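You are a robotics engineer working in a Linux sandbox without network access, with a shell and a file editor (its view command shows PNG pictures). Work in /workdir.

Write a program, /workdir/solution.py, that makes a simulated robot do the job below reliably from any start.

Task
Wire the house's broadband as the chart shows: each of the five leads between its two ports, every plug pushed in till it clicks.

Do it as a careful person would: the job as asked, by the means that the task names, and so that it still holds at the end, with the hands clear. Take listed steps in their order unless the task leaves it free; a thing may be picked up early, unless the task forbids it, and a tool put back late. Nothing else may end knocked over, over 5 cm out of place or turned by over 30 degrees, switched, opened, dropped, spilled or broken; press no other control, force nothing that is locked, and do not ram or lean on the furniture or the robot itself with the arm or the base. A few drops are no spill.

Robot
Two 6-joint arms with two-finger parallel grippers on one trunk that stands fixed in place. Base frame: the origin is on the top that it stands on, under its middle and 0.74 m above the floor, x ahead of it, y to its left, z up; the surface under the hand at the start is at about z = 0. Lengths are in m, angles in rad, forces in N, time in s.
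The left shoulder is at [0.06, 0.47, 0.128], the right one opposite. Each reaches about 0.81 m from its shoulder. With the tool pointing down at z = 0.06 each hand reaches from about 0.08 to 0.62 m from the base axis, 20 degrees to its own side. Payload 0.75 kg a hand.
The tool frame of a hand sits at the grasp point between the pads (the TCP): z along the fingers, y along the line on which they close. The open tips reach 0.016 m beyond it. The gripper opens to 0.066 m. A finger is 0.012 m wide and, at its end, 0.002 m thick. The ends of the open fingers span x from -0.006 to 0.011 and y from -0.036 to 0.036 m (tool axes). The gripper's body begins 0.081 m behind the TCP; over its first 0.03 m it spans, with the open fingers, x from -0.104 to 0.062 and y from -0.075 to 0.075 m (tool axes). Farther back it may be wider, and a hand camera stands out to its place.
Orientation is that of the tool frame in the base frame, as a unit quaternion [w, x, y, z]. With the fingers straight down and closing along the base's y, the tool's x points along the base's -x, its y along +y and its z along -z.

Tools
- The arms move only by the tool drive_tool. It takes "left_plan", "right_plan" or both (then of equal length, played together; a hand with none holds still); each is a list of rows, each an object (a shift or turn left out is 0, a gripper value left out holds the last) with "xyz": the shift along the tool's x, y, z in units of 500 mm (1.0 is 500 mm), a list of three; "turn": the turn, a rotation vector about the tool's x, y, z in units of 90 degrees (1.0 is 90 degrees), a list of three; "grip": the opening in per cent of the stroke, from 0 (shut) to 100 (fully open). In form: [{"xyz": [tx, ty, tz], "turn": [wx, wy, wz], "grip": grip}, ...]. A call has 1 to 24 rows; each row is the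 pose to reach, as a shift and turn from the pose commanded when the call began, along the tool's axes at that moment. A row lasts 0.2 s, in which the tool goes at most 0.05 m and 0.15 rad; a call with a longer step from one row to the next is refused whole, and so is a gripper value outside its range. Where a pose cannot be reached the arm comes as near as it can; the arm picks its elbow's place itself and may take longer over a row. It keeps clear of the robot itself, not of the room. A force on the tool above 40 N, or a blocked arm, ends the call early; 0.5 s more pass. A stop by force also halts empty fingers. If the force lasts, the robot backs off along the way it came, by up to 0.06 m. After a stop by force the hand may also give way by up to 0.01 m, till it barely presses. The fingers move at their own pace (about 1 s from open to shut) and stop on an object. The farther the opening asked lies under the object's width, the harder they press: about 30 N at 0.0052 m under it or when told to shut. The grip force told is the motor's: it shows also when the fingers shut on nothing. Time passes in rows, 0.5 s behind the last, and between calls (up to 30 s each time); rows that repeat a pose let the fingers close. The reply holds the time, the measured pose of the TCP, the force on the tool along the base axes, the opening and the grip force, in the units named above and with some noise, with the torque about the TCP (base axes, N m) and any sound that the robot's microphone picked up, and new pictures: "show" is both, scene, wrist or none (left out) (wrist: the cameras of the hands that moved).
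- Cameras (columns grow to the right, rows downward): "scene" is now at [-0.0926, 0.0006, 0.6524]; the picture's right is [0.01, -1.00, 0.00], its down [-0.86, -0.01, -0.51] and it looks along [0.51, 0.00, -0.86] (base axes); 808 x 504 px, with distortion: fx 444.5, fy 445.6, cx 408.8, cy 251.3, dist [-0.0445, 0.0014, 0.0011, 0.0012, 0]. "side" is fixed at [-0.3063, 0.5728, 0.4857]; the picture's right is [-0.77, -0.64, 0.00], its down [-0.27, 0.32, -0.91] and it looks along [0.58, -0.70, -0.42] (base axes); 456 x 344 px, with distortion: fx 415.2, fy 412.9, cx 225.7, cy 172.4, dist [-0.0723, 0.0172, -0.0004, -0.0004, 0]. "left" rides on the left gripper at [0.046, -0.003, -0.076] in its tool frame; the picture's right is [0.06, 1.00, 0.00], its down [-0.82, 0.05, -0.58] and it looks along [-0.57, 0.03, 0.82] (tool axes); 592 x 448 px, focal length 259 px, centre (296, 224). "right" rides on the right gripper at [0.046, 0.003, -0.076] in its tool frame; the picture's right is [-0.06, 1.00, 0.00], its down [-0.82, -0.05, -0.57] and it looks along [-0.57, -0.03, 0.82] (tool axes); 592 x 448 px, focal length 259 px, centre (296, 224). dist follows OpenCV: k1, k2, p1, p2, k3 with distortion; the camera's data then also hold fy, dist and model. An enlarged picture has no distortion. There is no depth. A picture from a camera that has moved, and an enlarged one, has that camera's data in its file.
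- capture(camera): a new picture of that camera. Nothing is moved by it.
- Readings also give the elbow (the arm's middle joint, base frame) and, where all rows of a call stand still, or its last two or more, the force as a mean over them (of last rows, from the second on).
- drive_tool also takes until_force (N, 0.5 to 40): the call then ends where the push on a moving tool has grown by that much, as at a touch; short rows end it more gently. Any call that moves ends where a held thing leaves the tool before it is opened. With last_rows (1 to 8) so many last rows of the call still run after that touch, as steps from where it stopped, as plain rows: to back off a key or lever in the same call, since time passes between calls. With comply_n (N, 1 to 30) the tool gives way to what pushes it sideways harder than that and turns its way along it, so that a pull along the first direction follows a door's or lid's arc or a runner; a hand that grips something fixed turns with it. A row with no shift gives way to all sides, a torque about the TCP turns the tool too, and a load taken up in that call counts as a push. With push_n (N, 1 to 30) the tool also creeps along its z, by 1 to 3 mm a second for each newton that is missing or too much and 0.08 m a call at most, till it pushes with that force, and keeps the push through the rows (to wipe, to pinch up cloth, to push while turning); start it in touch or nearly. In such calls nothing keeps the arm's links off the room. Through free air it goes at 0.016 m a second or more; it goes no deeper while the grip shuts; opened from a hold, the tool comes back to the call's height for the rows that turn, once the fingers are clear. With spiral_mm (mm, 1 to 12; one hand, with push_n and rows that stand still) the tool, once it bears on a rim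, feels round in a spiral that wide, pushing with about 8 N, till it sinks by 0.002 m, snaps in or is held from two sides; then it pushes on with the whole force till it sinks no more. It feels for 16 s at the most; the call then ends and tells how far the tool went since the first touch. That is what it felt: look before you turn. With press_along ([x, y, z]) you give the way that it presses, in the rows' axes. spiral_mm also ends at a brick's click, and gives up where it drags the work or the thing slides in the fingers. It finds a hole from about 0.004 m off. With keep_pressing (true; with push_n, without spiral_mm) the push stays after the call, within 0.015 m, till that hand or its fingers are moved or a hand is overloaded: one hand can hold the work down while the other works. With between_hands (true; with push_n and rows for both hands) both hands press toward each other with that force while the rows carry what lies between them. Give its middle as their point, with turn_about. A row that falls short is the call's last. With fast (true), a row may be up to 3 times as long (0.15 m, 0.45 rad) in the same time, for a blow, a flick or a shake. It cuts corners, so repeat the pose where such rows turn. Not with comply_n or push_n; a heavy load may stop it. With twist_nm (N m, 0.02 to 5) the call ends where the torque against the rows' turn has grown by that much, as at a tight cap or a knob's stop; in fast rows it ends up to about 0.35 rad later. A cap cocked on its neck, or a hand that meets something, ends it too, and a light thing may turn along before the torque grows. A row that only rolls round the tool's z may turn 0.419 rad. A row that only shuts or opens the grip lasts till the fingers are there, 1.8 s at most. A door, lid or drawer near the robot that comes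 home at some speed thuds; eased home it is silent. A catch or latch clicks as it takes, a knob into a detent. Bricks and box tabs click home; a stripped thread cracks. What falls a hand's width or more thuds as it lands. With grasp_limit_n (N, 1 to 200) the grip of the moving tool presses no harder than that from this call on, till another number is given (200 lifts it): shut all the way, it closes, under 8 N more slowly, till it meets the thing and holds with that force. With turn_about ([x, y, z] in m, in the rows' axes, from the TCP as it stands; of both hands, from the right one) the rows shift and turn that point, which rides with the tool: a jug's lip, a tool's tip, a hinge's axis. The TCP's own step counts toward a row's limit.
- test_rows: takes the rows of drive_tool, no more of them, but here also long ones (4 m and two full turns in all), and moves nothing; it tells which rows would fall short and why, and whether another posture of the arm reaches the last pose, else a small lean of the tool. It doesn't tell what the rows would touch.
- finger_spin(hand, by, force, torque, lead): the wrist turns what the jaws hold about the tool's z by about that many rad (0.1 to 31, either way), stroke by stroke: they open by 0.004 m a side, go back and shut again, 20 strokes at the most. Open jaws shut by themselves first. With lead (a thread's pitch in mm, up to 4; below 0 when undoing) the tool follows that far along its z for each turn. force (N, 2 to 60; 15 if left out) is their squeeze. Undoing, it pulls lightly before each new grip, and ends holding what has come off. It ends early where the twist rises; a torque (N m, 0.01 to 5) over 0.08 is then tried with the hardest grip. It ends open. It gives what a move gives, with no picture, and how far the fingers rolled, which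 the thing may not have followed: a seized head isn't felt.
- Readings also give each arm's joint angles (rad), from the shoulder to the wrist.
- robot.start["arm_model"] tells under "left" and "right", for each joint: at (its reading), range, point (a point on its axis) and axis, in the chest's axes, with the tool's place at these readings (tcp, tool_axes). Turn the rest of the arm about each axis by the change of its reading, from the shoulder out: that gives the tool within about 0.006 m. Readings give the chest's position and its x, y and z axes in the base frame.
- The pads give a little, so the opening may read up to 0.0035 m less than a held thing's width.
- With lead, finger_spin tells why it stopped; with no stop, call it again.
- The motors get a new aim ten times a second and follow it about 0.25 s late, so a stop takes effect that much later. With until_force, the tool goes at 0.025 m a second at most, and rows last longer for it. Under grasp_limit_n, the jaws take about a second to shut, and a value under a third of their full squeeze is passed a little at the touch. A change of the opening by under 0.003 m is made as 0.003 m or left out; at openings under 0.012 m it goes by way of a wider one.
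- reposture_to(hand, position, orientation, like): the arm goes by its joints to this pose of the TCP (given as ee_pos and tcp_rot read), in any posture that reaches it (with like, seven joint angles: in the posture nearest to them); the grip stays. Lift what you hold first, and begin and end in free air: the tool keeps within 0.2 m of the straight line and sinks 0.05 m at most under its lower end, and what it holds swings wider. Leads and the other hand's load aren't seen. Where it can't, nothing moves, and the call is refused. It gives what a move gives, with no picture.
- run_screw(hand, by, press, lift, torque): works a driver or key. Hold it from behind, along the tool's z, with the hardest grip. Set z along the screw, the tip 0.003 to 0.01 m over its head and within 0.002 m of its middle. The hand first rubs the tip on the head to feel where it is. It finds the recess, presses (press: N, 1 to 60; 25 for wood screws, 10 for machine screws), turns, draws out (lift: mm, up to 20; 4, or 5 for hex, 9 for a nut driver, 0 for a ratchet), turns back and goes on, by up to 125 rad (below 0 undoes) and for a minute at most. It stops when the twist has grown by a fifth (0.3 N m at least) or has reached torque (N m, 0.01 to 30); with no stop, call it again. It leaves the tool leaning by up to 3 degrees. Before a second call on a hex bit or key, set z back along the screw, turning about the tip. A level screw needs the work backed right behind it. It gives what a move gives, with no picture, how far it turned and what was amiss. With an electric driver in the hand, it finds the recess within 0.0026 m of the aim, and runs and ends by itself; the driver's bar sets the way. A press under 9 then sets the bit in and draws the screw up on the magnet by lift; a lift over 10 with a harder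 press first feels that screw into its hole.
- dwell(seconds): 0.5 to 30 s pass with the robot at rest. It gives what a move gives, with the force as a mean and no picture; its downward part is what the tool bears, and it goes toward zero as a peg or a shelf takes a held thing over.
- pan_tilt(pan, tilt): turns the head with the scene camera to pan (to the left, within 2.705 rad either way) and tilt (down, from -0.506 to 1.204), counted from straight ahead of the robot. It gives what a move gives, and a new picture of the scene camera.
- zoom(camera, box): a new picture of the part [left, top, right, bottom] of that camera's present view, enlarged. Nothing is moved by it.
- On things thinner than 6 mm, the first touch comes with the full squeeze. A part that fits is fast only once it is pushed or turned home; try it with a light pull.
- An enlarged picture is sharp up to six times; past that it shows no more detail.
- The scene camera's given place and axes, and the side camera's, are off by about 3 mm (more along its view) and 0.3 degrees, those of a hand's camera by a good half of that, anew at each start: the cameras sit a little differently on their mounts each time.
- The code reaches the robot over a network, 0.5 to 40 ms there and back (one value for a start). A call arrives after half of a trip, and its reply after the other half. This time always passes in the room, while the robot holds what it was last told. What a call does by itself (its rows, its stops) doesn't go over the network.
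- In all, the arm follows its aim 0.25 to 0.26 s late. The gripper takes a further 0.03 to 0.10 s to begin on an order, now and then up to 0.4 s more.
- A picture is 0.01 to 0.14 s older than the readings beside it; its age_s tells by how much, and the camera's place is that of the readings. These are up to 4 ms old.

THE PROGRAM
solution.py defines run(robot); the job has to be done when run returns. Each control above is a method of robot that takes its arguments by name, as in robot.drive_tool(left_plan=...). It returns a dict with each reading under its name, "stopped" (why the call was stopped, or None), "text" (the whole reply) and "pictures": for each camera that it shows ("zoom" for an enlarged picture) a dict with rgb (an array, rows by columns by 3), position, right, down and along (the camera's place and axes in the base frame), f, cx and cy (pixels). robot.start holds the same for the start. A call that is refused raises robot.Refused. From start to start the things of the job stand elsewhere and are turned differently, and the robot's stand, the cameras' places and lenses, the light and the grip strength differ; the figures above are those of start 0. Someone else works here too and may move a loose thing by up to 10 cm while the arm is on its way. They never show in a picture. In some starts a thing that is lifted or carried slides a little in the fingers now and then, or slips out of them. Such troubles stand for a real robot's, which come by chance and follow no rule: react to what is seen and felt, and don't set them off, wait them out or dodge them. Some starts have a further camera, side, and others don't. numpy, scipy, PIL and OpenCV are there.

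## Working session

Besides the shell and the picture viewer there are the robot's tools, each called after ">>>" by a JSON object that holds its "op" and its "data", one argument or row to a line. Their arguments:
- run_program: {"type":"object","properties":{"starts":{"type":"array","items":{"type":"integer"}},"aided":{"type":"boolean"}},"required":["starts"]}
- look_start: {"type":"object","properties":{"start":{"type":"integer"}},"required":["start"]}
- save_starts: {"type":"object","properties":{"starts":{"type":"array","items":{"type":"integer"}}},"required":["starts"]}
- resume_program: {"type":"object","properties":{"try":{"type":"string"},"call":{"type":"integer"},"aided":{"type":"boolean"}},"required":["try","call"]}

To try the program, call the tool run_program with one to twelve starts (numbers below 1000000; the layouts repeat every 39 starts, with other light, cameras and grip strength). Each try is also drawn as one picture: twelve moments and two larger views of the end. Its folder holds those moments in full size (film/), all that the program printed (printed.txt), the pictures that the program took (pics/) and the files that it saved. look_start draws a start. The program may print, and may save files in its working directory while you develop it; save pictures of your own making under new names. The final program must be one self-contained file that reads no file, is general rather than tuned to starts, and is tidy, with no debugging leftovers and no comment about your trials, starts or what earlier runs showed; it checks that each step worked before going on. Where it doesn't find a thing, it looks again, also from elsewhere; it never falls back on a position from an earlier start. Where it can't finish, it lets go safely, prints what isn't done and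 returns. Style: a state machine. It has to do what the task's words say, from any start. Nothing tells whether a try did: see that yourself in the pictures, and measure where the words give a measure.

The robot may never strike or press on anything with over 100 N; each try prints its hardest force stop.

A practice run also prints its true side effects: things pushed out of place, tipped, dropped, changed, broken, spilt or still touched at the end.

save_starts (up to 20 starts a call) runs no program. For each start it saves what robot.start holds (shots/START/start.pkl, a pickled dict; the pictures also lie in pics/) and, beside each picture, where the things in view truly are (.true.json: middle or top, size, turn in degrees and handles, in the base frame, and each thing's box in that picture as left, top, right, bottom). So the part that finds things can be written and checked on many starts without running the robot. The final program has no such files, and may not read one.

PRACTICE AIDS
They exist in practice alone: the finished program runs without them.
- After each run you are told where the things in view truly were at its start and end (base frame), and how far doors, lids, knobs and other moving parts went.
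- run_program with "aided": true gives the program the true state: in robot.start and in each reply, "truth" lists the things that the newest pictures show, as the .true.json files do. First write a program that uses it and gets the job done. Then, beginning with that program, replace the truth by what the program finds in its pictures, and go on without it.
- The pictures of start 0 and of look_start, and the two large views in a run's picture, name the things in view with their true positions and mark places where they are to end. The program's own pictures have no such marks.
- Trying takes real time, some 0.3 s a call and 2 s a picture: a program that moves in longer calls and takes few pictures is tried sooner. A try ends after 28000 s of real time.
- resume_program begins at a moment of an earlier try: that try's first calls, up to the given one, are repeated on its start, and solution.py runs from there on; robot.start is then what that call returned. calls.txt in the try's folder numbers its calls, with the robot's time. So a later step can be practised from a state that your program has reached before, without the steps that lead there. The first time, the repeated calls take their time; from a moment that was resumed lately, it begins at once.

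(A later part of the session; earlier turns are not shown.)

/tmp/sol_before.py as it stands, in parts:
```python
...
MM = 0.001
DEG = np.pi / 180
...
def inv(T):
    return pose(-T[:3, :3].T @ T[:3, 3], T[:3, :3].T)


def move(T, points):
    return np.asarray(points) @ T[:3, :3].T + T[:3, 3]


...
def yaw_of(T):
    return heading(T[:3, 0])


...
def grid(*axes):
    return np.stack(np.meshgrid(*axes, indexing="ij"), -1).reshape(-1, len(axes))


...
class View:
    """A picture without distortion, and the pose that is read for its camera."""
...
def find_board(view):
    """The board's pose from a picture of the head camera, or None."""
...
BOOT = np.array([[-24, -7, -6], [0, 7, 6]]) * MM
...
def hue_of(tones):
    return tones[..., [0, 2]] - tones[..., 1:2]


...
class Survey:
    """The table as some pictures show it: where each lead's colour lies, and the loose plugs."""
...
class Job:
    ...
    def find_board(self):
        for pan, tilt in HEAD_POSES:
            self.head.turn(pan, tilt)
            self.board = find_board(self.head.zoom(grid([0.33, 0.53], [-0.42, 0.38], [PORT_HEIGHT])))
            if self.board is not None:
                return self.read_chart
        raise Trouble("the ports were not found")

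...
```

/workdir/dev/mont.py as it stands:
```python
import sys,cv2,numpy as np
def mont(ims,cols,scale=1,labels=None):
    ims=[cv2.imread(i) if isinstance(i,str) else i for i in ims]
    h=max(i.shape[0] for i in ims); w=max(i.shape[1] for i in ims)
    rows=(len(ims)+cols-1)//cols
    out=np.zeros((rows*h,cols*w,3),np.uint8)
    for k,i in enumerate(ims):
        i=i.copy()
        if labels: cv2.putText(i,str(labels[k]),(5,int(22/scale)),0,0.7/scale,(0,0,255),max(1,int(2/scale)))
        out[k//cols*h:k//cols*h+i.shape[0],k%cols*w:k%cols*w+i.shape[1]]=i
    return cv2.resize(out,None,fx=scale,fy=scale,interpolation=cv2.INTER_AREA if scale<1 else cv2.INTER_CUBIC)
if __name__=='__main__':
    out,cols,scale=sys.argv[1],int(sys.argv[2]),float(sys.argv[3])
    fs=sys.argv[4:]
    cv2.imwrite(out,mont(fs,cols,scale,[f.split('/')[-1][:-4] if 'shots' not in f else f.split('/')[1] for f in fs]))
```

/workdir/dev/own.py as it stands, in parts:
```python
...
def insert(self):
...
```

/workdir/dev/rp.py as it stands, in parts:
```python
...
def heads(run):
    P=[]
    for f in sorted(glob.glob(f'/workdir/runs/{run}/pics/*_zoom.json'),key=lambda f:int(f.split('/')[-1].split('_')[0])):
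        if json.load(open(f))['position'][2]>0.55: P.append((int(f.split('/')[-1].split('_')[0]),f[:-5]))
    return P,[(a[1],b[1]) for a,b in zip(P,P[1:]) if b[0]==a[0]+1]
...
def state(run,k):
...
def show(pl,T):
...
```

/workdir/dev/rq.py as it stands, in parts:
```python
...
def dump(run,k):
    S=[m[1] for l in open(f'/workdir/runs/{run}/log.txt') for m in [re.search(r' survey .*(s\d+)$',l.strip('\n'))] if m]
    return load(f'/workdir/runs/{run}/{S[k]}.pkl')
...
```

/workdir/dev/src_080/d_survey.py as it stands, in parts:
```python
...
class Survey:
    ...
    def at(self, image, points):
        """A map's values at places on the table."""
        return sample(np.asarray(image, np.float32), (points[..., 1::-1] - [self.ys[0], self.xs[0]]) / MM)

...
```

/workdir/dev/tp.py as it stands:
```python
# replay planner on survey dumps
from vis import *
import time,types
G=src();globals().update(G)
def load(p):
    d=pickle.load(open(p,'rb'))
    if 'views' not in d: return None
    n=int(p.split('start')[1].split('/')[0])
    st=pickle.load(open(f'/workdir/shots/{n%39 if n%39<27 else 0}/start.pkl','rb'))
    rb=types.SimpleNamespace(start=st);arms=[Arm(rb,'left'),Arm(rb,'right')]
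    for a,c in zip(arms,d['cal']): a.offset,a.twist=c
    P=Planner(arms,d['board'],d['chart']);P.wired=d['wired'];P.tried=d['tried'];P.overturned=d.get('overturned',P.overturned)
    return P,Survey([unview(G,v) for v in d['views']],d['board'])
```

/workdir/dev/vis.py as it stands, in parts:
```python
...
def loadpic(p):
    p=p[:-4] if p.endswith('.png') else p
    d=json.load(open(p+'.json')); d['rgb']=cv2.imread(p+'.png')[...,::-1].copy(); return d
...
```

```bash
cd /workdir/dev && python3 top.py 083_start1034 "*range(7,23)" 0.1 0.5 0.15 0.55 && python3 rp.py 083_start1034 "*range(8,30)" 2>&1 | cut -c1-220
```

```text
30 surveys
8 wired 7
   grey>WAN lay45 7.9 | grey>WAN lay65 8.1 | grey>WAN lay55 9.2
  => grey WAN lay 0.045 left from [0.271 0.456] -11 to [0.311 0.175] -37 cost 2.0
9 wired 8
   gree>LAN 1 wire0 0.0
  => green LAN 1 wire 0 left from [0.361 0.171] 51 
10 wired 9
   grey>WAN lay45 7.4 | grey>WAN lay65 8.1 | grey>WAN lay55 9.2
  => grey WAN lay 0.045 left from [0.271 0.456] -11 to [0.311 0.189] -36 cost 1.5
11 wired 8
  end grey WAN plug 91 cost 0.0 {'grey': [22, 22]} 
   grey>WAN wire0 32.0
  => grey WAN wire 0 left from [0.387 0.45 ] 42 
12 wired 8
  end grey WAN plug 91 cost 0.0 {'grey': [22, 22]} 
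   grey>WAN wire0 32.0
  => grey WAN wire 0 left from [0.387 0.45 ] 42 
13 wired 8
  end grey WAN plug 91 cost 0.0 {'grey': [22, 22]} 
   grey>WAN wire0 32.0
  => grey WAN wire 0 left from [0.387 0.45 ] 42 
14 wired 8
  end grey WAN plug 91 cost 0.0 {'grey': [22, 22]} 
   grey>WAN wire0 32.0
  => grey WAN wire 0 left from [0.387 0.45 ] 42 
15 wired 8
  end grey WAN plug 91 cost 0.0 {'grey': [22, 22]} 
   grey>LINE lay0 20.9 | grey>LINE lay30 21.1 | grey>LINE lay45 21.7 | grey>LINE lay55 22.1
  => grey LINE lay 0 left from [0.406 0.342] -15 to [0.362 0.384] 1 cost 1.4
16 wired 8
  end grey WAN plug 91 cost 0.0 {'grey': [22, 22]} 
   grey>WAN wire0 32.0
  => grey WAN wire 0 left from [0.387 0.45 ] 42 
17 wired 8
  end grey WAN plug 91 cost 0.0 {'grey': [22, 22]} 
   grey>WAN wire0 32.0
  => grey WAN wire 0 left from [0.406 0.342] -15 
18 wired 8
  end grey WAN plug 91 cost 0.0 {'grey': [22, 22]} 
   grey>WAN wire0 32.0
  => grey WAN wire 0 left from [0.406 0.342] -15 
19 wired 8
  end grey WAN plug 91 cost 0.0 {'grey': [22, 22]} 
   grey>WAN wire0 32.0
  => grey WAN wire 0 left from [0.387 0.45 ] 42 
20 wired 8
  end grey WAN plug 91 cost 0.0 {'grey': [17, 17]} 
   grey>WAN wire0 32.0
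  => grey WAN wire 0 left from [0.341 0.324] -18 
21 wired 8
  end grey WAN plug 91 cost 0.0 {'grey': [18, 18]} 
   grey>LINE lay0 19.5
  => grey LINE lay 0 left from [0.319 0.293] -18 to [0.319 0.336] -1 cost 0.0
22 wired 8
   grey>WAN shift220 7.4 | grey>WAN shift235 7.5
  => grey WAN shift 0.22 left from [0.141 0.249] -43 to [0.09 0.24] 77 cost 0.4
23 wired 9
   grey>WAN lay45 6.3 | grey>WAN lay55 6.6
  => grey WAN lay 0.045 left from [0.083 0.209] -77 to [0.138 0.213] -48 cost 0.4
24 wired 9
   grey>WAN lay45 6.3 | grey>WAN lay55 6.6
  => grey WAN lay 0.045 left from [0.083 0.209] -77 to [0.138 0.213] -48 cost 0.4
25 wired 9
   grey>WAN lay45 6.3 | grey>WAN lay55 6.6
  => grey WAN lay 0.045 left from [0.083 0.211] -82 to [0.138 0.213] -48 cost 0.4
26 wired 9
   grey>WAN wire0 0.0
  => grey WAN wire 0 left from [0.283 0.229] 18 
27 wired 9
   grey>WAN wire0 0.0
  => grey WAN wire 0 left from [0.294 0.223] 27 
28 wired 9
   grey>LINE wire0 0.0
  => grey LINE wire 0 left from [0.315 0.315] 45 
29 wired 10
Traceback (most recent call last):
  File "/workdir/dev/rp.py", line 36, in <module>
    for k in eval('['+sys.argv[2]+']'): print(k,end=' ');show(*state(sys.argv[1],k))
                                                         ~~~~^^^^^^^^^^^^^^^^^^^^^^^
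  File "/workdir/dev/rp.py", line 27, in show
    print('  ',' | '.join('%s>%s %s%d %.1f'%(t.end.colour[:4],t.end.port,t.errand,t.behind*1000,t.cost) for t in sorted([t for t in box['steps'] if t.arm],key=lambda t:t.cost)[:8]))
                                                                                                                                    ~~~^^^^^^^^^
KeyError: 'steps'
```

View /workdir/dev/v/m.png

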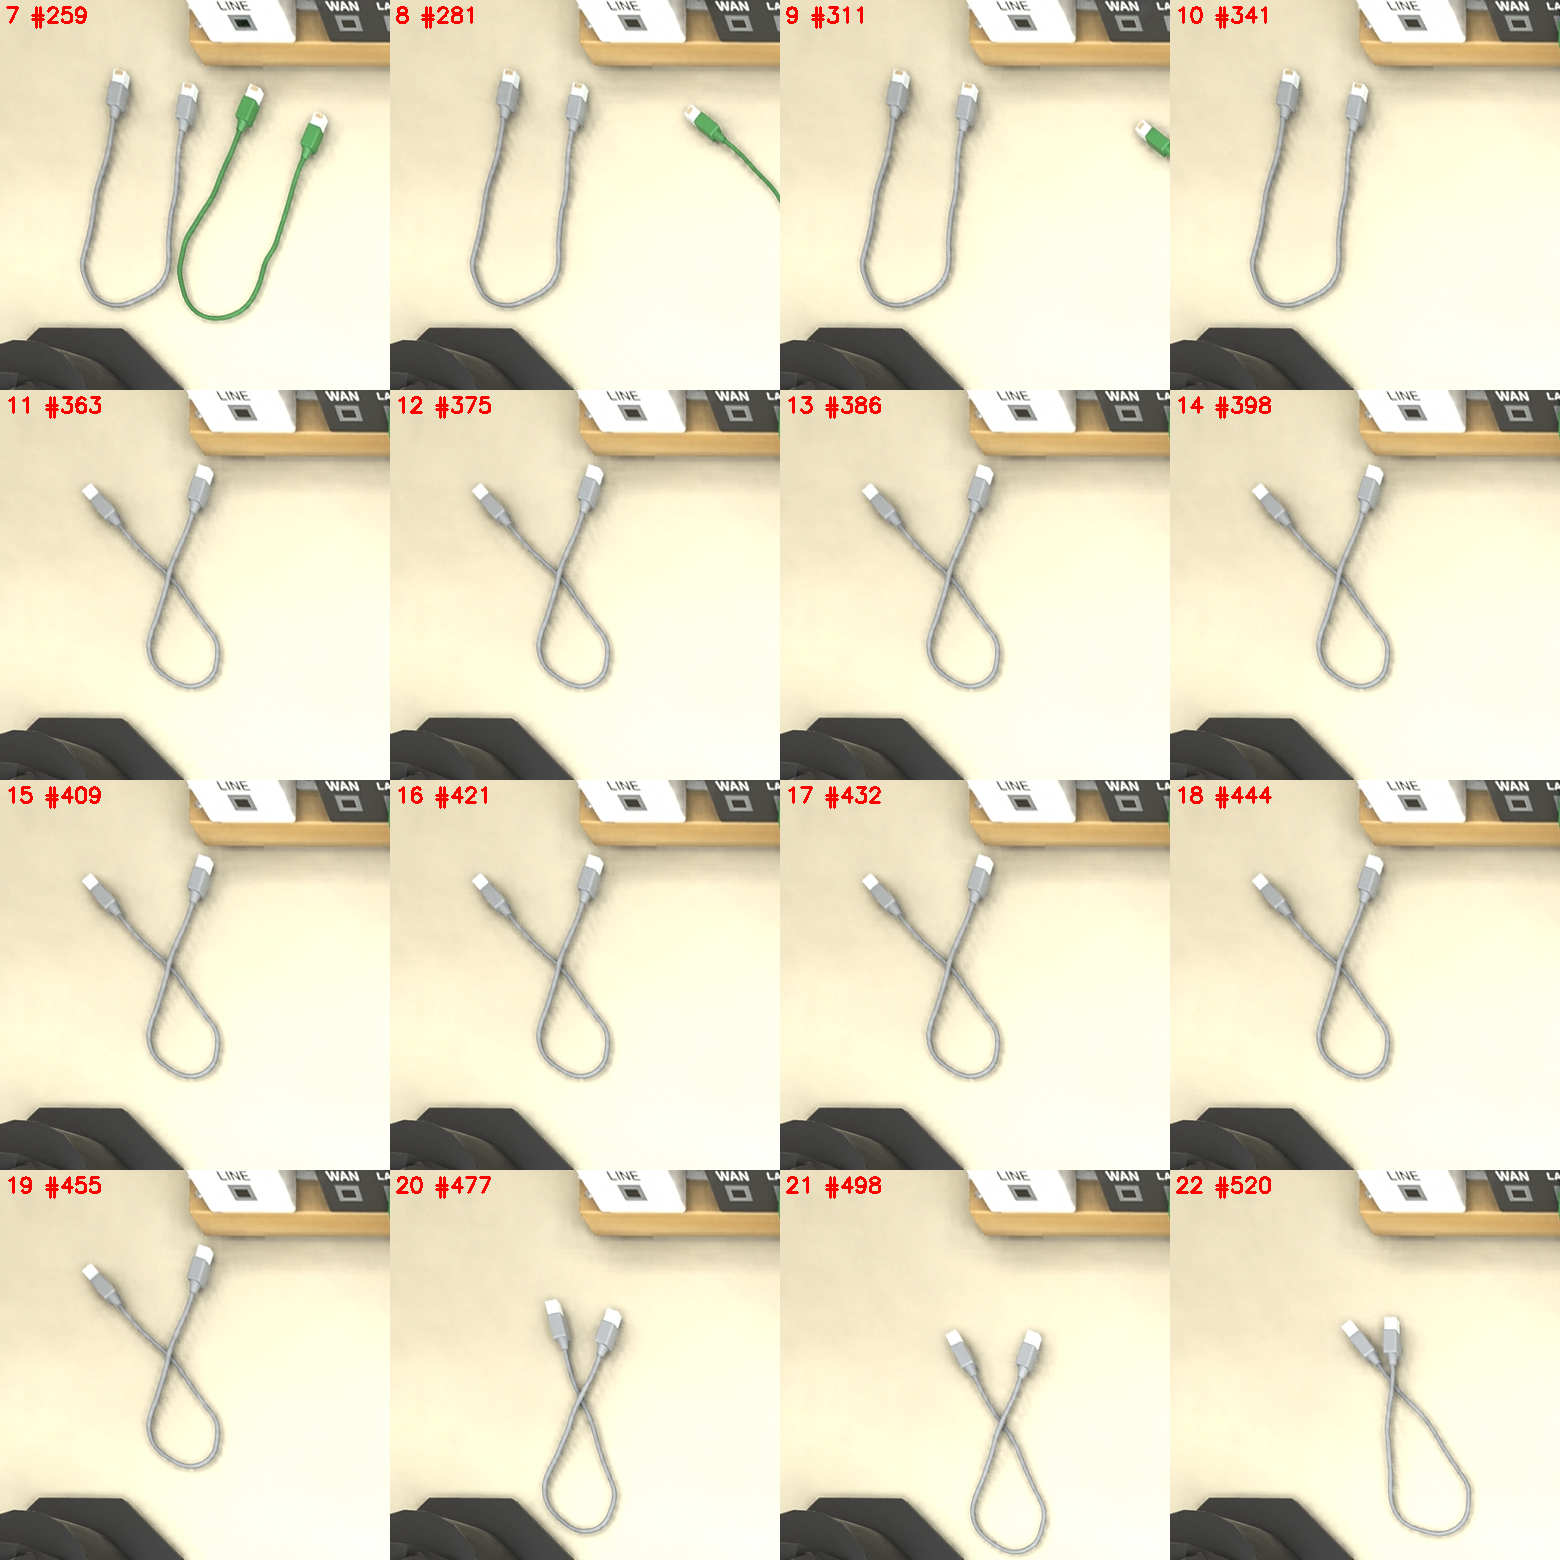

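```bash
cd /workdir/dev && cat > /tmp/q.py <<'E'
import sys;sys.path.insert(0,'/workdir/dev')
from rp import *
np.set_printoptions(precision=3,suppress=True)
for k in (0,3,7,9,10,11):
    pl,T=state('083_start1034',k)
    pl.wired-={'LINE','WAN'}
    print(k,[(p.T[:2,3],round(yaw_of(p.T)/DEG),round(p.score,2),p.overturned,float(T.at(T.open,move(p.T,BOOT.mean(0))))) for p in T.plugs['grey']])
    if k>=10:
        show(pl,T)
        for e in pl.ends: print(e.colour,e.port,e.plug is not None,e.course[0],e.course[-1],len(e.course),e.cost,e.hook)
E
python3 /tmp/q.py; cat ../src/d_survey.py; sed -n 341,364p ../runs/083_start1034/calls.txt
```

```text
0 [(array([0.411, 0.427]), -6, 0.69, np.False_, 1.0), (array([0.398, 0.356]), -9, 0.69, np.False_, 1.0)]
3 [(array([0.411, 0.427]), -6, 0.68, np.False_, 1.0), (array([0.398, 0.356]), -9, 0.67, np.False_, 1.0)]
7 [(array([0.411, 0.427]), -6, 0.68, np.False_, 1.0), (array([0.398, 0.356]), -9, 0.66, np.False_, 1.0)]
9 [(array([0.411, 0.426]), -9, 0.68, np.False_, 1.0), (array([0.398, 0.356]), -9, 0.66, np.False_, 1.0)]
10 [(array([0.411, 0.427]), -6, 0.67, np.False_, 1.0), (array([0.398, 0.356]), -6, 0.65, np.False_, 1.0)]
wired 8
   grey>WAN lay45 28.8 | grey>WAN lay55 29.2
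  => grey WAN lay 0.045 left from [0.253 0.377] -1 to [0.265 0.397] -32 cost 0.5
grey LINE False [0.42  0.423] [0.298 0.37 ] 81 11.5 None
grey WAN False [0.298 0.37 ] [0.42  0.423] 81 4.0 None
11 [(array([0.387, 0.45 ]), 42, 0.75, np.True_, 1.0), (array([0.406, 0.342]), -15, 0.74, np.True_, 1.0)]
wired 8
  end grey WAN plug 91 cost 0.0 {'grey': [22, 22]} 
   grey>WAN wire0 32.0
  => grey WAN wire 0 left from [0.387 0.45 ] 42 
grey WAN True [0.387 0.45 ] [0.363 0.355] 91 0.0 None
grey WAN True [0.406 0.342] [0.369 0.353] 91 0.0 None


# ------------------------------------------------- what the head camera shows

BOARD_FRONT = 0.02  # how far the wooden base stands out before the ports
LEAD_LENGTH, CORD_STEP = 0.45, 0.005
FEET = [(-0.06, 0), (0.06, 0.47), (0.06, -0.47)]  # where the head's mast and the two arms stand
FOOT_RADIUS = 0.125
TABLE = (-0.06, 0.62, -0.56, 0.56)  # the part of the top that is searched: x from, x to, y from, y to


def from_robot(points):
    """How far places on the table lie from the robot's feet, or from the strips behind them."""
    return np.min([np.hypot((points[..., 0] - x).clip(0), points[..., 1] - y) for x, y in FEET], 0) - FOOT_RADIUS


class Head:
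    def __init__(self, robot):
        self.robot, self.view, self.angles = robot, None, None

    def turn(self, pan, tilt):
        if (pan, tilt) != self.angles:
            self.view, self.angles = View(self.robot.pan_tilt(pan=pan, tilt=tilt)["pictures"]["scene"]), (pan, tilt)

    def zoom(self, points):
        """An enlarged picture that holds these points."""
        pixels = self.view.pixels(move(inv(self.view.T), points))
        size = np.array([self.view.width, self.view.height])
        half = size / 2 * np.clip((np.ptp(pixels, axis=0) / size).max(), 1 / 6, 1)
        middle = ((pixels.min(0) + pixels.max(0)) / 2).clip(half, size - half)
        box = np.r_[middle - half, middle + half].round().astype(int).tolist()
        return View(self.robot.zoom(camera="scene", box=box)["pictures"]["zoom"])


@dataclass
class Plug:
    colour: str
    T: np.ndarray
    score: float
    overturned: bool


class Survey:
    """The table as some pictures show it: where each lead's colour lies, and the loose plugs."""

    def __init__(self, views, board):
        self.xs, self.ys = np.arange(*TABLE[:2], MM), np.arange(*TABLE[2:], MM)
        self.places = np.float32(grid(self.xs, self.ys, [LYING_HEIGHT])).reshape(len(self.xs), len(self.ys), 3)
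        on_board = move(np.float32(inv(board)), self.places)
        beside = (on_board[..., 1] < BOARD_ENDS[0]) | (on_board[..., 1] > BOARD_ENDS[1])
        self.before = -on_board[..., 0]
        self.low = ((self.before - 0.03) / 0.08).clip(0.2, 1)  # how near to the table a wired cord hangs
        searched = ((self.before > -0.025) | beside) & (from_robot(self.places) > 0)
        self.open = searched & ((self.before > BOARD_FRONT) | beside)
        margins = [view.margin(np.float32(view.pixels(move(np.float32(inv(view.T)), self.places)))) for view in views]
        self.source = np.where(searched & (np.max(margins, 0) > 1), np.argmax(margins, 0), -1)
        self.white = np.median(np.concatenate([
            sample(view.rgb, view.pixels(move(inv(view.T), self.places[self.open & (self.source == k)][::17])))
            for k, view in enumerate(views)]), 0)
        self.tones = [Tones(view, self.white, 0.75) for view in views]
        image = np.zeros(self.places.shape, np.float32)
        for k, tones in enumerate(self.tones):
            image[self.source == k] = tones.at(inv(tones.view.T), self.places[self.source == k])[0]
        self.shade = image.mean(2)
        self.maps = {colour: likeness(image, colour) for colour in HUES}
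        self.maps["grey"] *= 1 - ndimage.maximum_filter(self.maps["blue"], 7)  # a blue cord's rim looks grey
        self.plugs = {colour: self.find_plugs(colour) for colour in HUES if colour != "grey"}
        for plug in itertools.chain(*self.plugs.values()):  # so does every plug's nose
            nose = norm(self.places - move(plug.T, NOSE.mean(0))) < 12 * MM
            self.maps[plug.colour][nose] = np.maximum(self.maps[plug.colour], self.maps["grey"])[nose]
            self.maps["grey"][nose] = 0
        self.plugs["grey"] = self.find_plugs("grey")

    def find_plugs(self, colour):
        """The plugs of a colour, the clearest first."""
        thick = blur(self.maps[colour], 3.5)
        thick *= blur(thick, 12) < 0.7
        peaks = np.argwhere((thick > 0.55) & (thick == ndimage.maximum_filter(thick, 21)) & (self.source >= 0))
        taken, found = [], []
        for i, j in sorted(peaks.tolist(), key=lambda at: (not self.open[at[0], at[1]], -thick[at[0], at[1]])):
            place, tones = self.places[i, j], self.tones[self.source[i, j]]
            if len(taken) == 18 or any(norm(place - other) < 10 * MM for other in taken):
                continue
            taken.append(place)
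            to_camera = inv(tones.view.T)
            poses = [to_camera @ pose(place, (0, 0, yaw)) @ pose(-BOOT.mean(0)) for yaw in np.arange(0, 360, 12) * DEG]
            near = grid(np.arange(-12, 13, 2), np.arange(-12, 13, 2), [0])
            rows, columns = (near[:, :2] + (i, j)).clip(0, np.array(thick.shape) - 1).T
            near = near[thick[rows, columns] > 0.45]
            score, T = best_pose(tones, poses, near * MM @ to_camera[:3, :3].T, colour)
            if score > 0.4:
                poses = [T @ pose(turn=(0, 0, yaw)) for yaw in np.arange(-9, 10, 3) * DEG]
                near = grid(np.arange(-3, 3.1, 0.75), np.arange(-3, 3.1, 0.75), [0])
                score, T = best_pose(tones, poses, near * MM @ to_camera[:3, :3].T, colour)
                found.append(Plug(colour, tones.view.T @ T, score, nose_is_plain(tones, T)))
        plugs = []
        for plug in sorted(found, key=lambda plug: -plug.score):
            middle = move(plug.T, BOOT.mean(0))
            if plug.score > 0.55 and all(norm(move(other.T, BOOT.mean(0)) - middle) > 12 * MM for other in plugs):
                plugs.append(plug)
        return plugs

    def at(self, image, points):
        """A map's values at places on the table."""
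        return sample(np.asarray(image, np.float32), (points[..., 1::-1] - [self.ys[0], self.xs[0]]) / MM)

    def follow(self, colour, start, way):
        """The course of a cord from a place and heading on, across the gaps where it is hidden."""
        cord, turns = blur(self.maps[colour], 1.2), np.linspace(-0.36, 0.36, 7)
        courses, headings, scores = start[None, None, :2], np.array([way]), np.zeros(1)
        best = (0.0, courses[0])
        for _ in range(int(LEAD_LENGTH / CORD_STEP)):
            headings = (headings[:, None] + turns).ravel()
            ends = np.repeat(courses[:, -1], len(turns), 0) + CORD_STEP * np.c_[np.cos(headings), np.sin(headings)]
            scores = (scores[:, None] - 2 * turns ** 2).ravel() + self.at(cord, ends) - 0.25
            order = np.argsort(-scores)
            cells = np.c_[ends / (2 * MM), headings / 0.15][order].round()
            kept = order[np.sort(np.unique(cells, axis=0, return_index=True)[1])[:200]]
            courses = np.concatenate([courses[kept // len(turns)], ends[kept, None]], 1)
            headings, scores = headings[kept], scores[kept]
            best = max(best, (scores[0], courses[0]), key=lambda entry: entry[0])
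        return best[1]

    def whole_course(self, colour):
        """The course of a cord from end to end, for when neither of its plugs shows."""
        cord = blur(self.maps[colour], 1.2) * self.open
        start = self.places[np.unravel_index(cord.argmax(), cord.shape)]
        part = max((self.follow(colour, start, way) for way in np.arange(0, 360, 45) * DEG), key=len)
        return self.follow(colour, part[-1], heading(part[-min(4, len(part))] - part[-1]))

    def hidden_by(self, upper, lower, course):
        """The points on the lower lead's course at which the upper one shows in its stead."""
        points = np.linspace(course, np.r_[course[1:], course[-1:]], 5, endpoint=False, axis=1)
        shown = (self.at(self.maps[upper], points) - self.at(self.maps[lower], points)).clip(0).sum(1)
        return np.flatnonzero(shown > 0.7)

    def own_crossing(self, course):
        """The two points at which a course crosses itself, or none. The upper strand, whose shade runs on
        unbroken, comes first."""
        def strand(k):
            return flat_pose(*course[k - 1:k + 2].mean(0), 0, heading(course[k + 2] - course[k - 2]))

        def unevenness(k):
            shades = self.at(self.shade, move(strand(k), grid(range(-7, 8), [-1, 0, 1], [0]) * MM))
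            return np.abs(shades[3:] - shades[:-3]).mean()

        pairs = [(i, j) for i, j in itertools.combinations(range(4, len(course) - 2), 2) if j > i + 12]
        for i, j in sorted(pairs, key=lambda pair: norm(course[pair[0]] - course[pair[1]]))[:1]:
            before, after = (course[[i - 4, i + 4]] - course[j]) @ strand(j)[:2, 1]
            if norm(course[i] - course[j]) < 4 * MM and before * after < -(4 * MM) ** 2:
                return sorted((i, j), key=unevenness)
        return []

    def map_of(self, courses):
        """A map of some pieces of cord."""
        lines = [np.int32((course[:, ::-1] - [self.ys[0], self.xs[0]]) / MM) for course in courses]
        return cv2.polylines(np.zeros_like(self.shade), lines, False, 1, 6)

    def hanging(self, lead):
        """The map of a lead that hangs from its ports, as it would show from straight above."""
        eye = self.tones[0].view.T[:3, 3]
        height = np.interp(self.before, [0.04, 0.1, 0.19], [PORT_HEIGHT, 0.038, LYING_HEIGHT])
        scale = (eye[2] - LYING_HEIGHT) / (eye[2] - height)
        return self.at(lead, eye + (self.places - eye) * scale[..., None])

    def shows_plug(self, colour, T):
        """How much of a boot of this colour shows at a pose: up to 1, and 1 where it is out of sight."""
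        points = move(T, grid(np.arange(-22, -5, 2), [-4, 0, 4], [6]) * MM)
        seen = [tones.at(inv(tones.view.T), points) for tones in self.tones]
        return max((likeness(tones, colour).mean() for tones, usable in seen if usable.all()), default=1)
341 582.6 s zoom
342 582.6 s zoom
343 587.5 s reposture_to
344 589.8 s drive_tool
345 589.8 s zoom
346 590.6 s reposture_to
347 591.7 s drive_tool
348 592.8 s drive_tool
349 593.5 s drive_tool
350 596.9 s drive_tool
351 598.6 s drive_tool
352 598.6 s zoom
353 598.6 s zoom
354 603.6 s reposture_to
355 606.0 s drive_tool
356 606.0 s zoom
357 606.8 s reposture_to
358 607.7 s drive_tool
359 608.8 s drive_tool
360 609.5 s drive_tool
361 612.9 s drive_tool
362 614.8 s drive_tool
363 614.8 s zoom
364 614.8 s zoom
```

```bash
cd /workdir/dev && cat ../src/c_plug.py; cat tp.py; ls ../runs | wc -l; ls ../runs | cut -d_ -f1 | uniq -c | tr '\n' ' '; nproc; df -h /workdir | tail -1
```

```text
# ------------------------------------------------------------------ the plugs
# A plug's frame: origin in the middle of the boot's front face, x to the tip, z on the contacts' side.

NOSE = np.array([[-2, -5.9, -4], [13, 5.9, 4]]) * MM
BOOT = np.array([[-24, -7, -6], [0, 7, 6]]) * MM
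TAIL = np.array([[-60, -3.5, -3.5], [-24, 3.5, 3.5]]) * MM
TIP = pose((NOSE[1, 0], 0, 0))
CONTACTS = np.array([10.25, 0, 4.05]) * MM
CONTACT_YS = (np.arange(8) - 3.5) * 1.03 * MM
LYING_HEIGHT, CORD_RADIUS = BOOT[1, 2], 2.1 * MM
GRASPED = np.array([-10, 0, 0]) * MM  # where the fingers take it
BOOT_SIDE, BOOT_FRONT, BOOT_BACK, NOSE_SIDE, NOSE_TIP, SLEEVE, CONTACT_SIDE, CONTACT_END = range(8)

# Hues as log(red / green) and log(blue / green), less those of the table top.
HUES = {"grey": (-0.06, 0.13), "blue": (-0.45, 0.62), "green": (-0.60, -0.39),
        "yellow": (0.13, -1.05), "red": (1.0, 0.03)}


def hue_of(tones):
    return tones[..., [0, 2]] - tones[..., 1:2]


def likeness(tones, colour):
    """From 0 to 1: how much these tones (logs less the table's) look like a lead's colour."""
    aim = np.array(HUES[colour], np.float32)
    size, hue = norm(aim), hue_of(tones)
    part = hue @ aim / size ** 2
    off = np.abs(hue @ (aim[::-1] * [1, -1]).astype(np.float32)) / size
    like = ((part - (0.5 if colour == "yellow" else 0.25)) / 0.3).clip(0, 1)
    like *= (2 - off / (0.05 + 0.13 * size)).clip(0, 1)
    if colour == "grey":
        like *= (3.2 - part).clip(0, 1) * ((tones[..., 1] + 1.3) / 0.3).clip(0, 1)
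    return like


def behind(eye, points, box):
    """Which points this box hides from the eye."""
    rays = eye - points + 1e-9
    a, b = (box[0] - points) / rays, (box[1] - points) / rays
    leave = np.maximum(a, b).min(1)
    return (leave > np.minimum(a, b).max(1)) & (leave > 0.002)


def outline_box(edges, eye, box, radius, tags):
    """Adds the outline of a box with rounded edges; tags are for its long, front and back edges."""
    middle, half = box.mean(0), (box[1] - box[0]) / 2 - radius
    for axis, signs in itertools.product(range(3), itertools.product((-1, 1), repeat=2)):
        corner, along = np.insert(signs, axis, 0), np.eye(3)[axis]
        place = middle + corner * half
        outward = unit(np.cross(along, eye - place))
        outward *= np.sign(outward @ corner)
        tag = tags[0] if axis == 0 else tags[1] if corner[0] > 0 else tags[2]
        if tag is not None and (outward * corner >= 0).all():
            place, span = place + radius * outward, 0.9 * half[axis] * along
            edges.line(place - span, place + span, outward, 14 if axis == 0 else 9, tag=tag)


def plug_edges(T, contacts=False):
    """The edges that a plug shows to a camera when its pose to the camera is T."""
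    eye, edges = inv(T)[:3, 3], Edges()
    outline_box(edges, eye, BOOT, 1.7 * MM, (BOOT_SIDE, BOOT_FRONT, BOOT_BACK))
    outline_box(edges, eye, NOSE, 0.4 * MM, (NOSE_SIDE, NOSE_TIP, None))
    across = unit(np.cross([1, 0, 0], eye))
    for s in (-across, across):
        edges.line([-26 * MM, 0, 0] + 4.5 * MM * s, [-33 * MM, 0, 0] + 3.2 * MM * s, s, 6, tag=SLEEVE)
    if contacts:
        x, _, z = CONTACTS
        for y, s in itertools.product(CONTACT_YS, (-1, 1)):
            side, end = y + s * 0.335 * MM, x + s * 2.2 * MM
            edges.line((x - 1.5 * MM, side, z), (x + 1.5 * MM, side, z), (0, s, 0), 2, 1, 0.35 * MM, CONTACT_SIDE)
            edges.line((end, y - 1e-5, z), (end, y + 1e-5, z), (s, 0, 0), 1, 1, 0.6 * MM, CONTACT_END)
    table = edges.table()
    points, on_boot = table[:, :3], table[:, 11] <= BOOT_BACK
    hidden = np.where(on_boot, behind(eye, points, NOSE.clip([0, -1, -1], 1)) | behind(eye, points, TAIL),
                      behind(eye, points, BOOT + [[-0.4 * MM], [0.4 * MM]]))
    return table[~hidden]


class Tones:
    """A picture as tones relative to the table top, smoothed to suit things at this distance."""

    def __init__(self, view, white, distance, hidden=None):
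        self.view, self.hidden = view, hidden
        self.image = logs(blur(view.rgb, max(0.6, 0.35 * MM * view.f / distance))) - logs(white)

    def at(self, T, points, shifts=None):
        """Tones at a model's points, for each shift (camera's axes) if given, and whether they are in sight."""
        points = move(T, points).astype(np.float32)
        if shifts is not None:
            points = points + shifts.astype(np.float32)[:, None]
        pixels = self.view.pixels(points).astype(np.float32)
        usable = self.view.inside(pixels)
        if self.hidden is not None:
            usable &= sample(self.hidden, pixels) < 0.5
        return sample(self.image, pixels), usable


def plug_scores(tones, T, shifts, colour, gap=1.3 * MM):
    """How well a plug of this colour shows at pose T, moved by each of the shifts: up to 1."""
    table = plug_edges(T)[::2]
    tag = table[:, 11]
    inner, usable = tones.at(T, table[:, :3] - gap * table[:, 6:9], shifts)
    outer, _ = tones.at(T, table[:, :3] + gap * table[:, 6:9], shifts)
    on_nose = np.isin(tag, (NOSE_SIDE, NOSE_TIP))
    fits = np.where(on_nose, np.maximum(likeness(inner, "grey"), 0.5 * (tag == NOSE_TIP)), likeness(inner, colour))
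    step = inner - outer
    contrast = (norm(hue_of(step)) / np.where(on_nose, 0.12, 0.6 * norm(np.array(HUES[colour]))))
    contrast = np.maximum(contrast, np.abs(step[..., 1]) / (0.3 if colour == "grey" else 0.8)).clip(0, 1)
    score = (fits * (0.25 + 0.75 * contrast) * usable).mean(1)
    nose, _ = tones.at(T, grid([3.5 * MM, 6.5 * MM], [-2.5 * MM, 2.5 * MM], [3 * MM]), shifts)
    boot, _ = tones.at(T, grid(np.array([-20, -12, -4]) * MM, [-3.5 * MM, 3.5 * MM], [5 * MM]), shifts)
    paler = ((nose[..., 2].mean(1) - np.median(boot[..., 2], 1)) / (0.1 if colour == "blue" else 0.25)).clip(0, 1)
    return 0.6 * score + 0.2 * likeness(boot, colour).mean(1) + 0.2 * likeness(nose, "grey").mean(1) * paler


def nose_is_plain(tones, T):
    """Whether a plug's nose shows nothing of its contacts, as when it lies on its back or on its side."""
    strip, _ = tones.at(T, grid(np.arange(3, 10.6, 0.5), [-2, 0, 2], [4]) * MM)
    return np.ptp(strip.reshape(-1, 3, 3).mean(1), axis=0).max() < 0.2


def find_contacts(view, T, reach, scales):
    """Moves a plug's pose onto the stripes of its contacts: by up to reach along and across the plug,
    and nearer or farther by these scales. Gives that pose and the match, up to 1."""
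    step, tones, best = 0.1 * MM, logs(view.rgb[..., 2]), (T, -1.0)
    xs, ys = np.arange(-36, 28) * step, np.arange(-54, 55) * step
    stripes = np.abs(ys[:, None] - CONTACT_YS).min(1) < 0.335 * MM
    pattern = -blur(np.outer(np.abs(xs) < 2.2 * MM, stripes), 1.5)
    along, across = (int(distance / step) for distance in reach)
    xs, ys = np.arange(-36 - along, 28 + along) * step, np.arange(-54 - across, 55 + across) * step
    for scale in scales:
        P = pose(move(T, CONTACTS) * (scale - 1)) @ T
        plane = sample(tones, view.pixels(move(P, CONTACTS + grid(xs, ys, [0])))).reshape(len(xs), len(ys))
        match = cv2.matchTemplate(plane - blur(plane, 8), pattern - blur(pattern, 8), cv2.TM_CCOEFF_NORMED)
        i, j = np.unravel_index(match.argmax(), match.shape)
        if match[i, j] > best[1]:
            best = P @ pose(((i - along) * step, (j - across) * step, 0)), float(match[i, j])
    return best


def best_pose(tones, poses, shifts, colour):
    """The best score and pose among the poses moved by the shifts."""
    scores = np.array([plug_scores(tones, T, shifts, colour) for T in poses])
    i, j = np.unravel_index(scores.argmax(), scores.shape)
    return float(scores[i, j]), pose(shifts[j]) @ poses[i]


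def fit_plug(tones, T, spread, reach, scales, pitches, yaws):
    """Refines a plug's pose in a close picture; spread tells how far each coordinate may be off.
    It starts from where the contacts show, at each of these pitches and yaws (degrees) till the edges fit well.
    Gives the fit, and whether the contacts show."""
    view, prior = tones.view, (T, np.array(spread, float))
    anchored, match = find_contacts(view, T, reach, scales)
    if match < 0.55:
        return fit_edges(view, T, plug_edges, prior, np.array([1.8, 1.3, 0.9, 0.6]) * MM, tones.hidden), False
    best, reaches = None, np.array([1.2, 0.8, 0.6, 0.4, 0.3]) * MM
    for pitch, yaw in sorted(grid(pitches, yaws).tolist(), key=lambda angles: norm(np.array(angles))):
        start = anchored @ pose(CONTACTS, (0, pitch * DEG, yaw * DEG)) @ pose(-CONTACTS)
        fit = fit_edges(view, start, lambda P: plug_edges(P, True), prior, reaches, tones.hidden)
        merit = fit.share() + 0.3 * fit.share(BOOT_SIDE, BOOT_FRONT) - 0.2 * difference(T, fit.T)[4] ** 2
        if best is None or merit > best[0]:
            best = merit, fit
        if merit > 1.2:
            break
    return best[1], True


def find_lying(tones, T, colour, reach):
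    """Finds a plug on the table, within reach of the pose T; its cord may hold it tipped.
    Gives its score, its fit and whether the contacts show."""
    across, found = np.arange(-reach, reach + MM, 1.3 * MM), []
    shifts = grid(across, across, np.array([-0.3, 0, 0.3]) * reach) @ T[:3, :3].T
    spread = [5 * MM] * 3 + [7 * DEG, 7 * DEG, 6 * DEG]
    for roll, pitch in sorted(grid([0, 24, -24], [0, 16, 32, -16]) * DEG, key=norm):
        tipped = pose(turn=(0, pitch, 0)) @ pose(turn=(roll, 0, 0))
        poses = [T @ pose(turn=(0, 0, yaw)) @ tipped for yaw in np.arange(-15, 16, 5) * DEG]
        score, P = best_pose(tones, poses, shifts, colour)
        fit, contacts = fit_plug(tones, P, spread, (4 * MM, 3 * MM), np.linspace(0.92, 1.08, 5), [-8, 0, 8], [-4, 0, 4])
        found.append((score + fit.share() + 0.2 * contacts - 0.1 * np.hypot(roll, pitch), score, fit, contacts))
        if contacts and fit.share() + score > 1.8:
            break
    return max(found, key=lambda entry: entry[0])[1:]


def find_held(tones, T):
    """Finds a plug between the fingers, where it may have slid and tipped from the pose T."""
    spread = [6 * MM, 2 * MM, 5 * MM, 1 * DEG, 10 * DEG, 1 * DEG]
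    return fit_plug(tones, T, spread, (16 * MM, 2.5 * MM), np.linspace(0.88, 1.12, 7), range(-24, 25, 6), [0])


def find_cord(tones, T, colour, reach):
    """Finds a cord that runs along the x of the pose T, within reach to the side; its width tells its distance.
    Gives its score and pose."""
    offsets, found = np.arange(-reach, reach, 0.5 * MM), []
    for yaw in np.arange(-30, 31, 5) * DEG:
        P, shifts = T @ pose(GRASPED, (0, 0, yaw)) @ pose(-GRASPED), offsets[:, None] * T[:3, 1]
        strips = (tones.at(P, grid(np.arange(-22, 4, 2), ys, [0]) * MM, shifts) for ys in ([-1.5, 0, 1.5], [-5, 5]))
        on, beside = ((likeness(strip, colour) * usable).mean(1) for strip, usable in strips)
        scores = ndimage.gaussian_filter1d(on - 0.4 * beside, 2) - 0.1 * (offsets / reach) ** 2 - 0.2 * yaw ** 2
        found.append((scores.max(), pose(shifts[scores.argmax()]) @ P))
    score, T = max(found, key=lambda entry: entry[0])
    for search in (2.2 * MM, 1.5 * MM):
        edges, across = Edges(), unit(np.cross([1, 0, 0], inv(T)[:3, 3]))
        for s in (-across, across):
            edges.line(2 * GRASPED + CORD_RADIUS * s, CORD_RADIUS * s, s, 20)
        table = edges.table()
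        normal, sides, _, seen = find_edges(tones.view, T, table, search, tones.hidden)
        both = seen[:20] & seen[20:]
        if both.sum() < 8:
            return 0, T
        expected, shown = (np.median(((pixels[20:] - pixels[:20]) * normal[20:]).sum(1)[both])
                           for pixels in (tones.view.pixels(move(T, table[:, :3])), sides))
        T = pose(move(T, GRASPED) * (np.clip(expected / shown, 0.8, 1.2) - 1)) @ T
    return score, T


def plug_mask(view, T):
    """What a plug at this pose hides in a picture."""
    mask = np.zeros((view.height, view.width), np.uint8)
    for box in (NOSE, BOOT):
        corners = view.pixels(move(T, grid(*(box + [[-0.3 * MM], [0.3 * MM]]).T)))
        cv2.fillConvexPoly(mask, cv2.convexHull(corners.round().astype(np.int32)), 1)
    return mask.astype(np.float32)
# replay planner on survey dumps
from vis import *
import time,types
G=src();globals().update(G)
def load(p):
    d=pickle.load(open(p,'rb'))
    if 'views' not in d: return None
    n=int(p.split('start')[1].split('/')[0])
    st=pickle.load(open(f'/workdir/shots/{n%39 if n%39<27 else 0}/start.pkl','rb'))
    rb=types.SimpleNamespace(start=st);arms=[Arm(rb,'left'),Arm(rb,'right')]
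    for a,c in zip(arms,d['cal']): a.offset,a.twist=c
    P=Planner(arms,d['board'],d['chart']);P.wired=d['wired'];P.tried=d['tried'];P.overturned=d.get('overturned',P.overturned)
    return P,Survey([unview(G,v) for v in d['views']],d['board'])
290
      1 003       1 004       1 005       2 006       4 007       2 008       1 009       1 010       1 011       8 012       2 013       1 014       1 015       1 016       3 017       1 018       1 019       1 020       1 021       1 022       1 023       1 024       1 025       1 026       1 027       3 028       2 029       1 030       1 031       1 032       1 033       1 034       6 035       1 036       1 037       2 038       2 039       1 040       6 041       1 042       6 043       1 044       1 045       6 046       1 047       1 048       3 049      11 050       7 051       5 052       1 053       1 054       1 055       8 056       1 057       1 058       1 059       1 060       1 061       1 062       1 063      12 064      12 065       6 066      12 067       2 068       6 069       8 070       1 071      12 072      12 073      12 074      12 075       1 076       1 077       1 078      10 079      10 080      10 081      10 082      10 083 2
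/dev/vda        252G   19G   63G  23% /
```

```bash
cd /workdir/dev && cat > gs.py <<'E'
# grey plug scores and hues in the first survey of each start
from rp import *
import os
from multiprocessing import Pool
np.set_printoptions(precision=3,suppress=True,linewidth=200)
runs={}
for r in sorted(os.listdir('/workdir/runs')):
    if int(r[:3])>=63 and len(glob.glob(f'/workdir/runs/{r}/pics/00[5-9]_zoom.png'))>=2: runs[int(r.split('start')[1])]=r
def one(r):
    try:
        P,S=heads(r);board=find_board(View(loadpic(P[0][1])))
        S=[s for s in S if int(s[0].split('/')[-1].split('_')[0])>14]
        T=Survey([View(loadpic(f)) for f in S[0]],board)
    except Exception as e: return r,None
    ps=[p for p in T.plugs['grey'] if T.at(T.open,move(p.T,BOOT.mean(0)))>.5]
    hues=[]
    for p in ps[:2]:
        pts=move(p.T,grid(np.arange(-20,-3,2),[-3,0,3],[6])*MM)
        for t in T.tones:
            v,u=t.at(inv(t.view.T),pts)
            if u.all(): hues.append(np.r_[np.median(hue_of(v),0),np.median(v[:,1])]);break
    return r,(T.white,[round(p.score,2) for p in ps],np.mean(hues,0) if hues else None)
if __name__=='__main__':
    with Pool(2) as pool: res=pool.map(one,list(runs.values()))
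    pickle.dump(res,open('/tmp/gs.pkl','wb'))
    res=[x for x in res if x[1]]
    print(len(res))
    for r,(w,s,h) in sorted(res,key=lambda x:max(x[1][1],default=0))[:40]: print(r,w,s,h)
E
time timeout 570 python3 gs.py
```

```text
145
083_start1034 [254.692 254.531 233.322] [0.69, 0.69] [-0.019  0.088 -0.314]
066_start57 [202.906 183.23  152.672] [0.93, 0.91] [-0.058  0.143 -0.222]
072_start81 [189.016 186.688 159.531] [0.93, 0.93] [-0.054  0.147 -0.294]
072_start86 [197.425 186.939 163.71 ] [0.93, 0.93, 0.59] [-0.065  0.142 -0.286]
072_start95 [228.19  211.938 172.539] [0.93, 0.88, 0.57] [-0.057  0.143 -0.324]
079_start120 [250.551 174.039 119.641] [0.93, 0.93, 0.64] [-0.05   0.135 -0.335]
079_start116 [199.024 184.625 157.41 ] [0.93, 0.92] [-0.062  0.138 -0.356]
064_start43 [207.626 198.25  167.165] [0.94, 0.94] [-0.06   0.148 -0.237]
064_start44 [211.16  184.846 152.485] [0.94, 0.93] [-0.063  0.148 -0.274]
065_start39 [214.682 201.562 176.227] [0.94, 0.94] [-0.06   0.147 -0.288]
065_start52 [175.555 167.528 147.633] [0.94, 0.94] [-0.071  0.16  -0.191]
065_start55 [201.656 194.389 168.281] [0.94, 0.93] [-0.058  0.142 -0.292]
065_start56 [208.562 195.328 162.836] [0.94, 0.92] [-0.059  0.137 -0.374]
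067_start29 [203.436 197.744 179.893] [0.94, 0.94] [-0.061  0.14  -0.241]
067_start31 [199.186 186.32  160.875] [0.94, 0.94] [-0.063  0.146 -0.256]
067_start38 [202.094 187.941 156.172] [0.94, 0.9, 0.56] [-0.059  0.135 -0.353]
072_start84 [188.938 177.277 149.103] [0.94, 0.94, 0.62] [-0.056  0.134 -0.249]
073_start101 [179.117 169.906 138.75 ] [0.94, 0.94, 0.6] [-0.065  0.148 -0.244]
073_start103 [227.512 218.742 190.402] [0.94, 0.94] [-0.063  0.143 -0.245]
073_start144 [184.328 174.594 149.194] [0.94, 0.94] [-0.062  0.143 -0.308]
073_start96 [220.469 196.623 158.992] [0.94, 0.93] [-0.062  0.141 -0.233]
073_start98 [211.719 192.676 159.875] [0.94, 0.94, 0.57] [-0.06   0.133 -0.375]
074_start73 [206.    188.465 159.984] [0.94, 0.94] [-0.064  0.145 -0.274]
075_start123 [239.906 224.967 198.25 ] [0.94, 0.94, 0.66] [-0.06   0.138 -0.253]
075_start124 [213.525 179.662 142.329] [0.94, 0.94] [-0.052  0.134 -0.321]
079_start107 [207.859 201.614 177.338] [0.94, 0.94] [-0.066  0.147 -0.244]
079_start183 [198.039 189.236 166.5  ] [0.94, 0.93] [-0.053  0.143 -0.28 ]
080_start223 [190.5   187.531 164.654] [0.94, 0.94, 0.62] [-0.073  0.15  -0.282]
080_start158 [197.244 191.52  166.562] [0.94, 0.94] [-0.059  0.141 -0.29 ]
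080_start262 [200.938 182.648 152.   ] [0.94, 0.94] [-0.064  0.148 -0.28 ]
081_start1014 [211.193 206.297 178.253] [0.94, 0.94] [-0.061  0.142 -0.308]
081_start1017 [199.518 185.344 160.414] [0.94, 0.94, 0.66, 0.55] [-0.06   0.142 -0.261]
081_start1018 [210.648 194.471 164.848] [0.94, 0.93] [-0.064  0.146 -0.265]
081_start1021 [222.406 203.031 176.019] [0.94, 0.93] [-0.062  0.142 -0.308]
081_start1023 [212.625 192.    157.617] [0.94, 0.94] [-0.065  0.148 -0.237]
082_start1029 [210.89  205.064 174.301] [0.94, 0.94, 0.59] [-0.061  0.143 -0.294]
082_start1031 [218.226 206.748 175.959] [0.94, 0.81, 0.56] [-0.052  0.137 -0.282]
082_start1032 [207.592 191.    160.461] [0.94, 0.93] [-0.057  0.143 -0.239]
083_start1039 [205.121 187.264 159.   ] [0.94, 0.94] [-0.065  0.151 -0.206]
064_start100 [215.543 193.577 159.531] [0.95, 0.93] [-0.061  0.145 -0.273]
real	3m17.063s
user	5m57.970s
sys	0m11.048s
```

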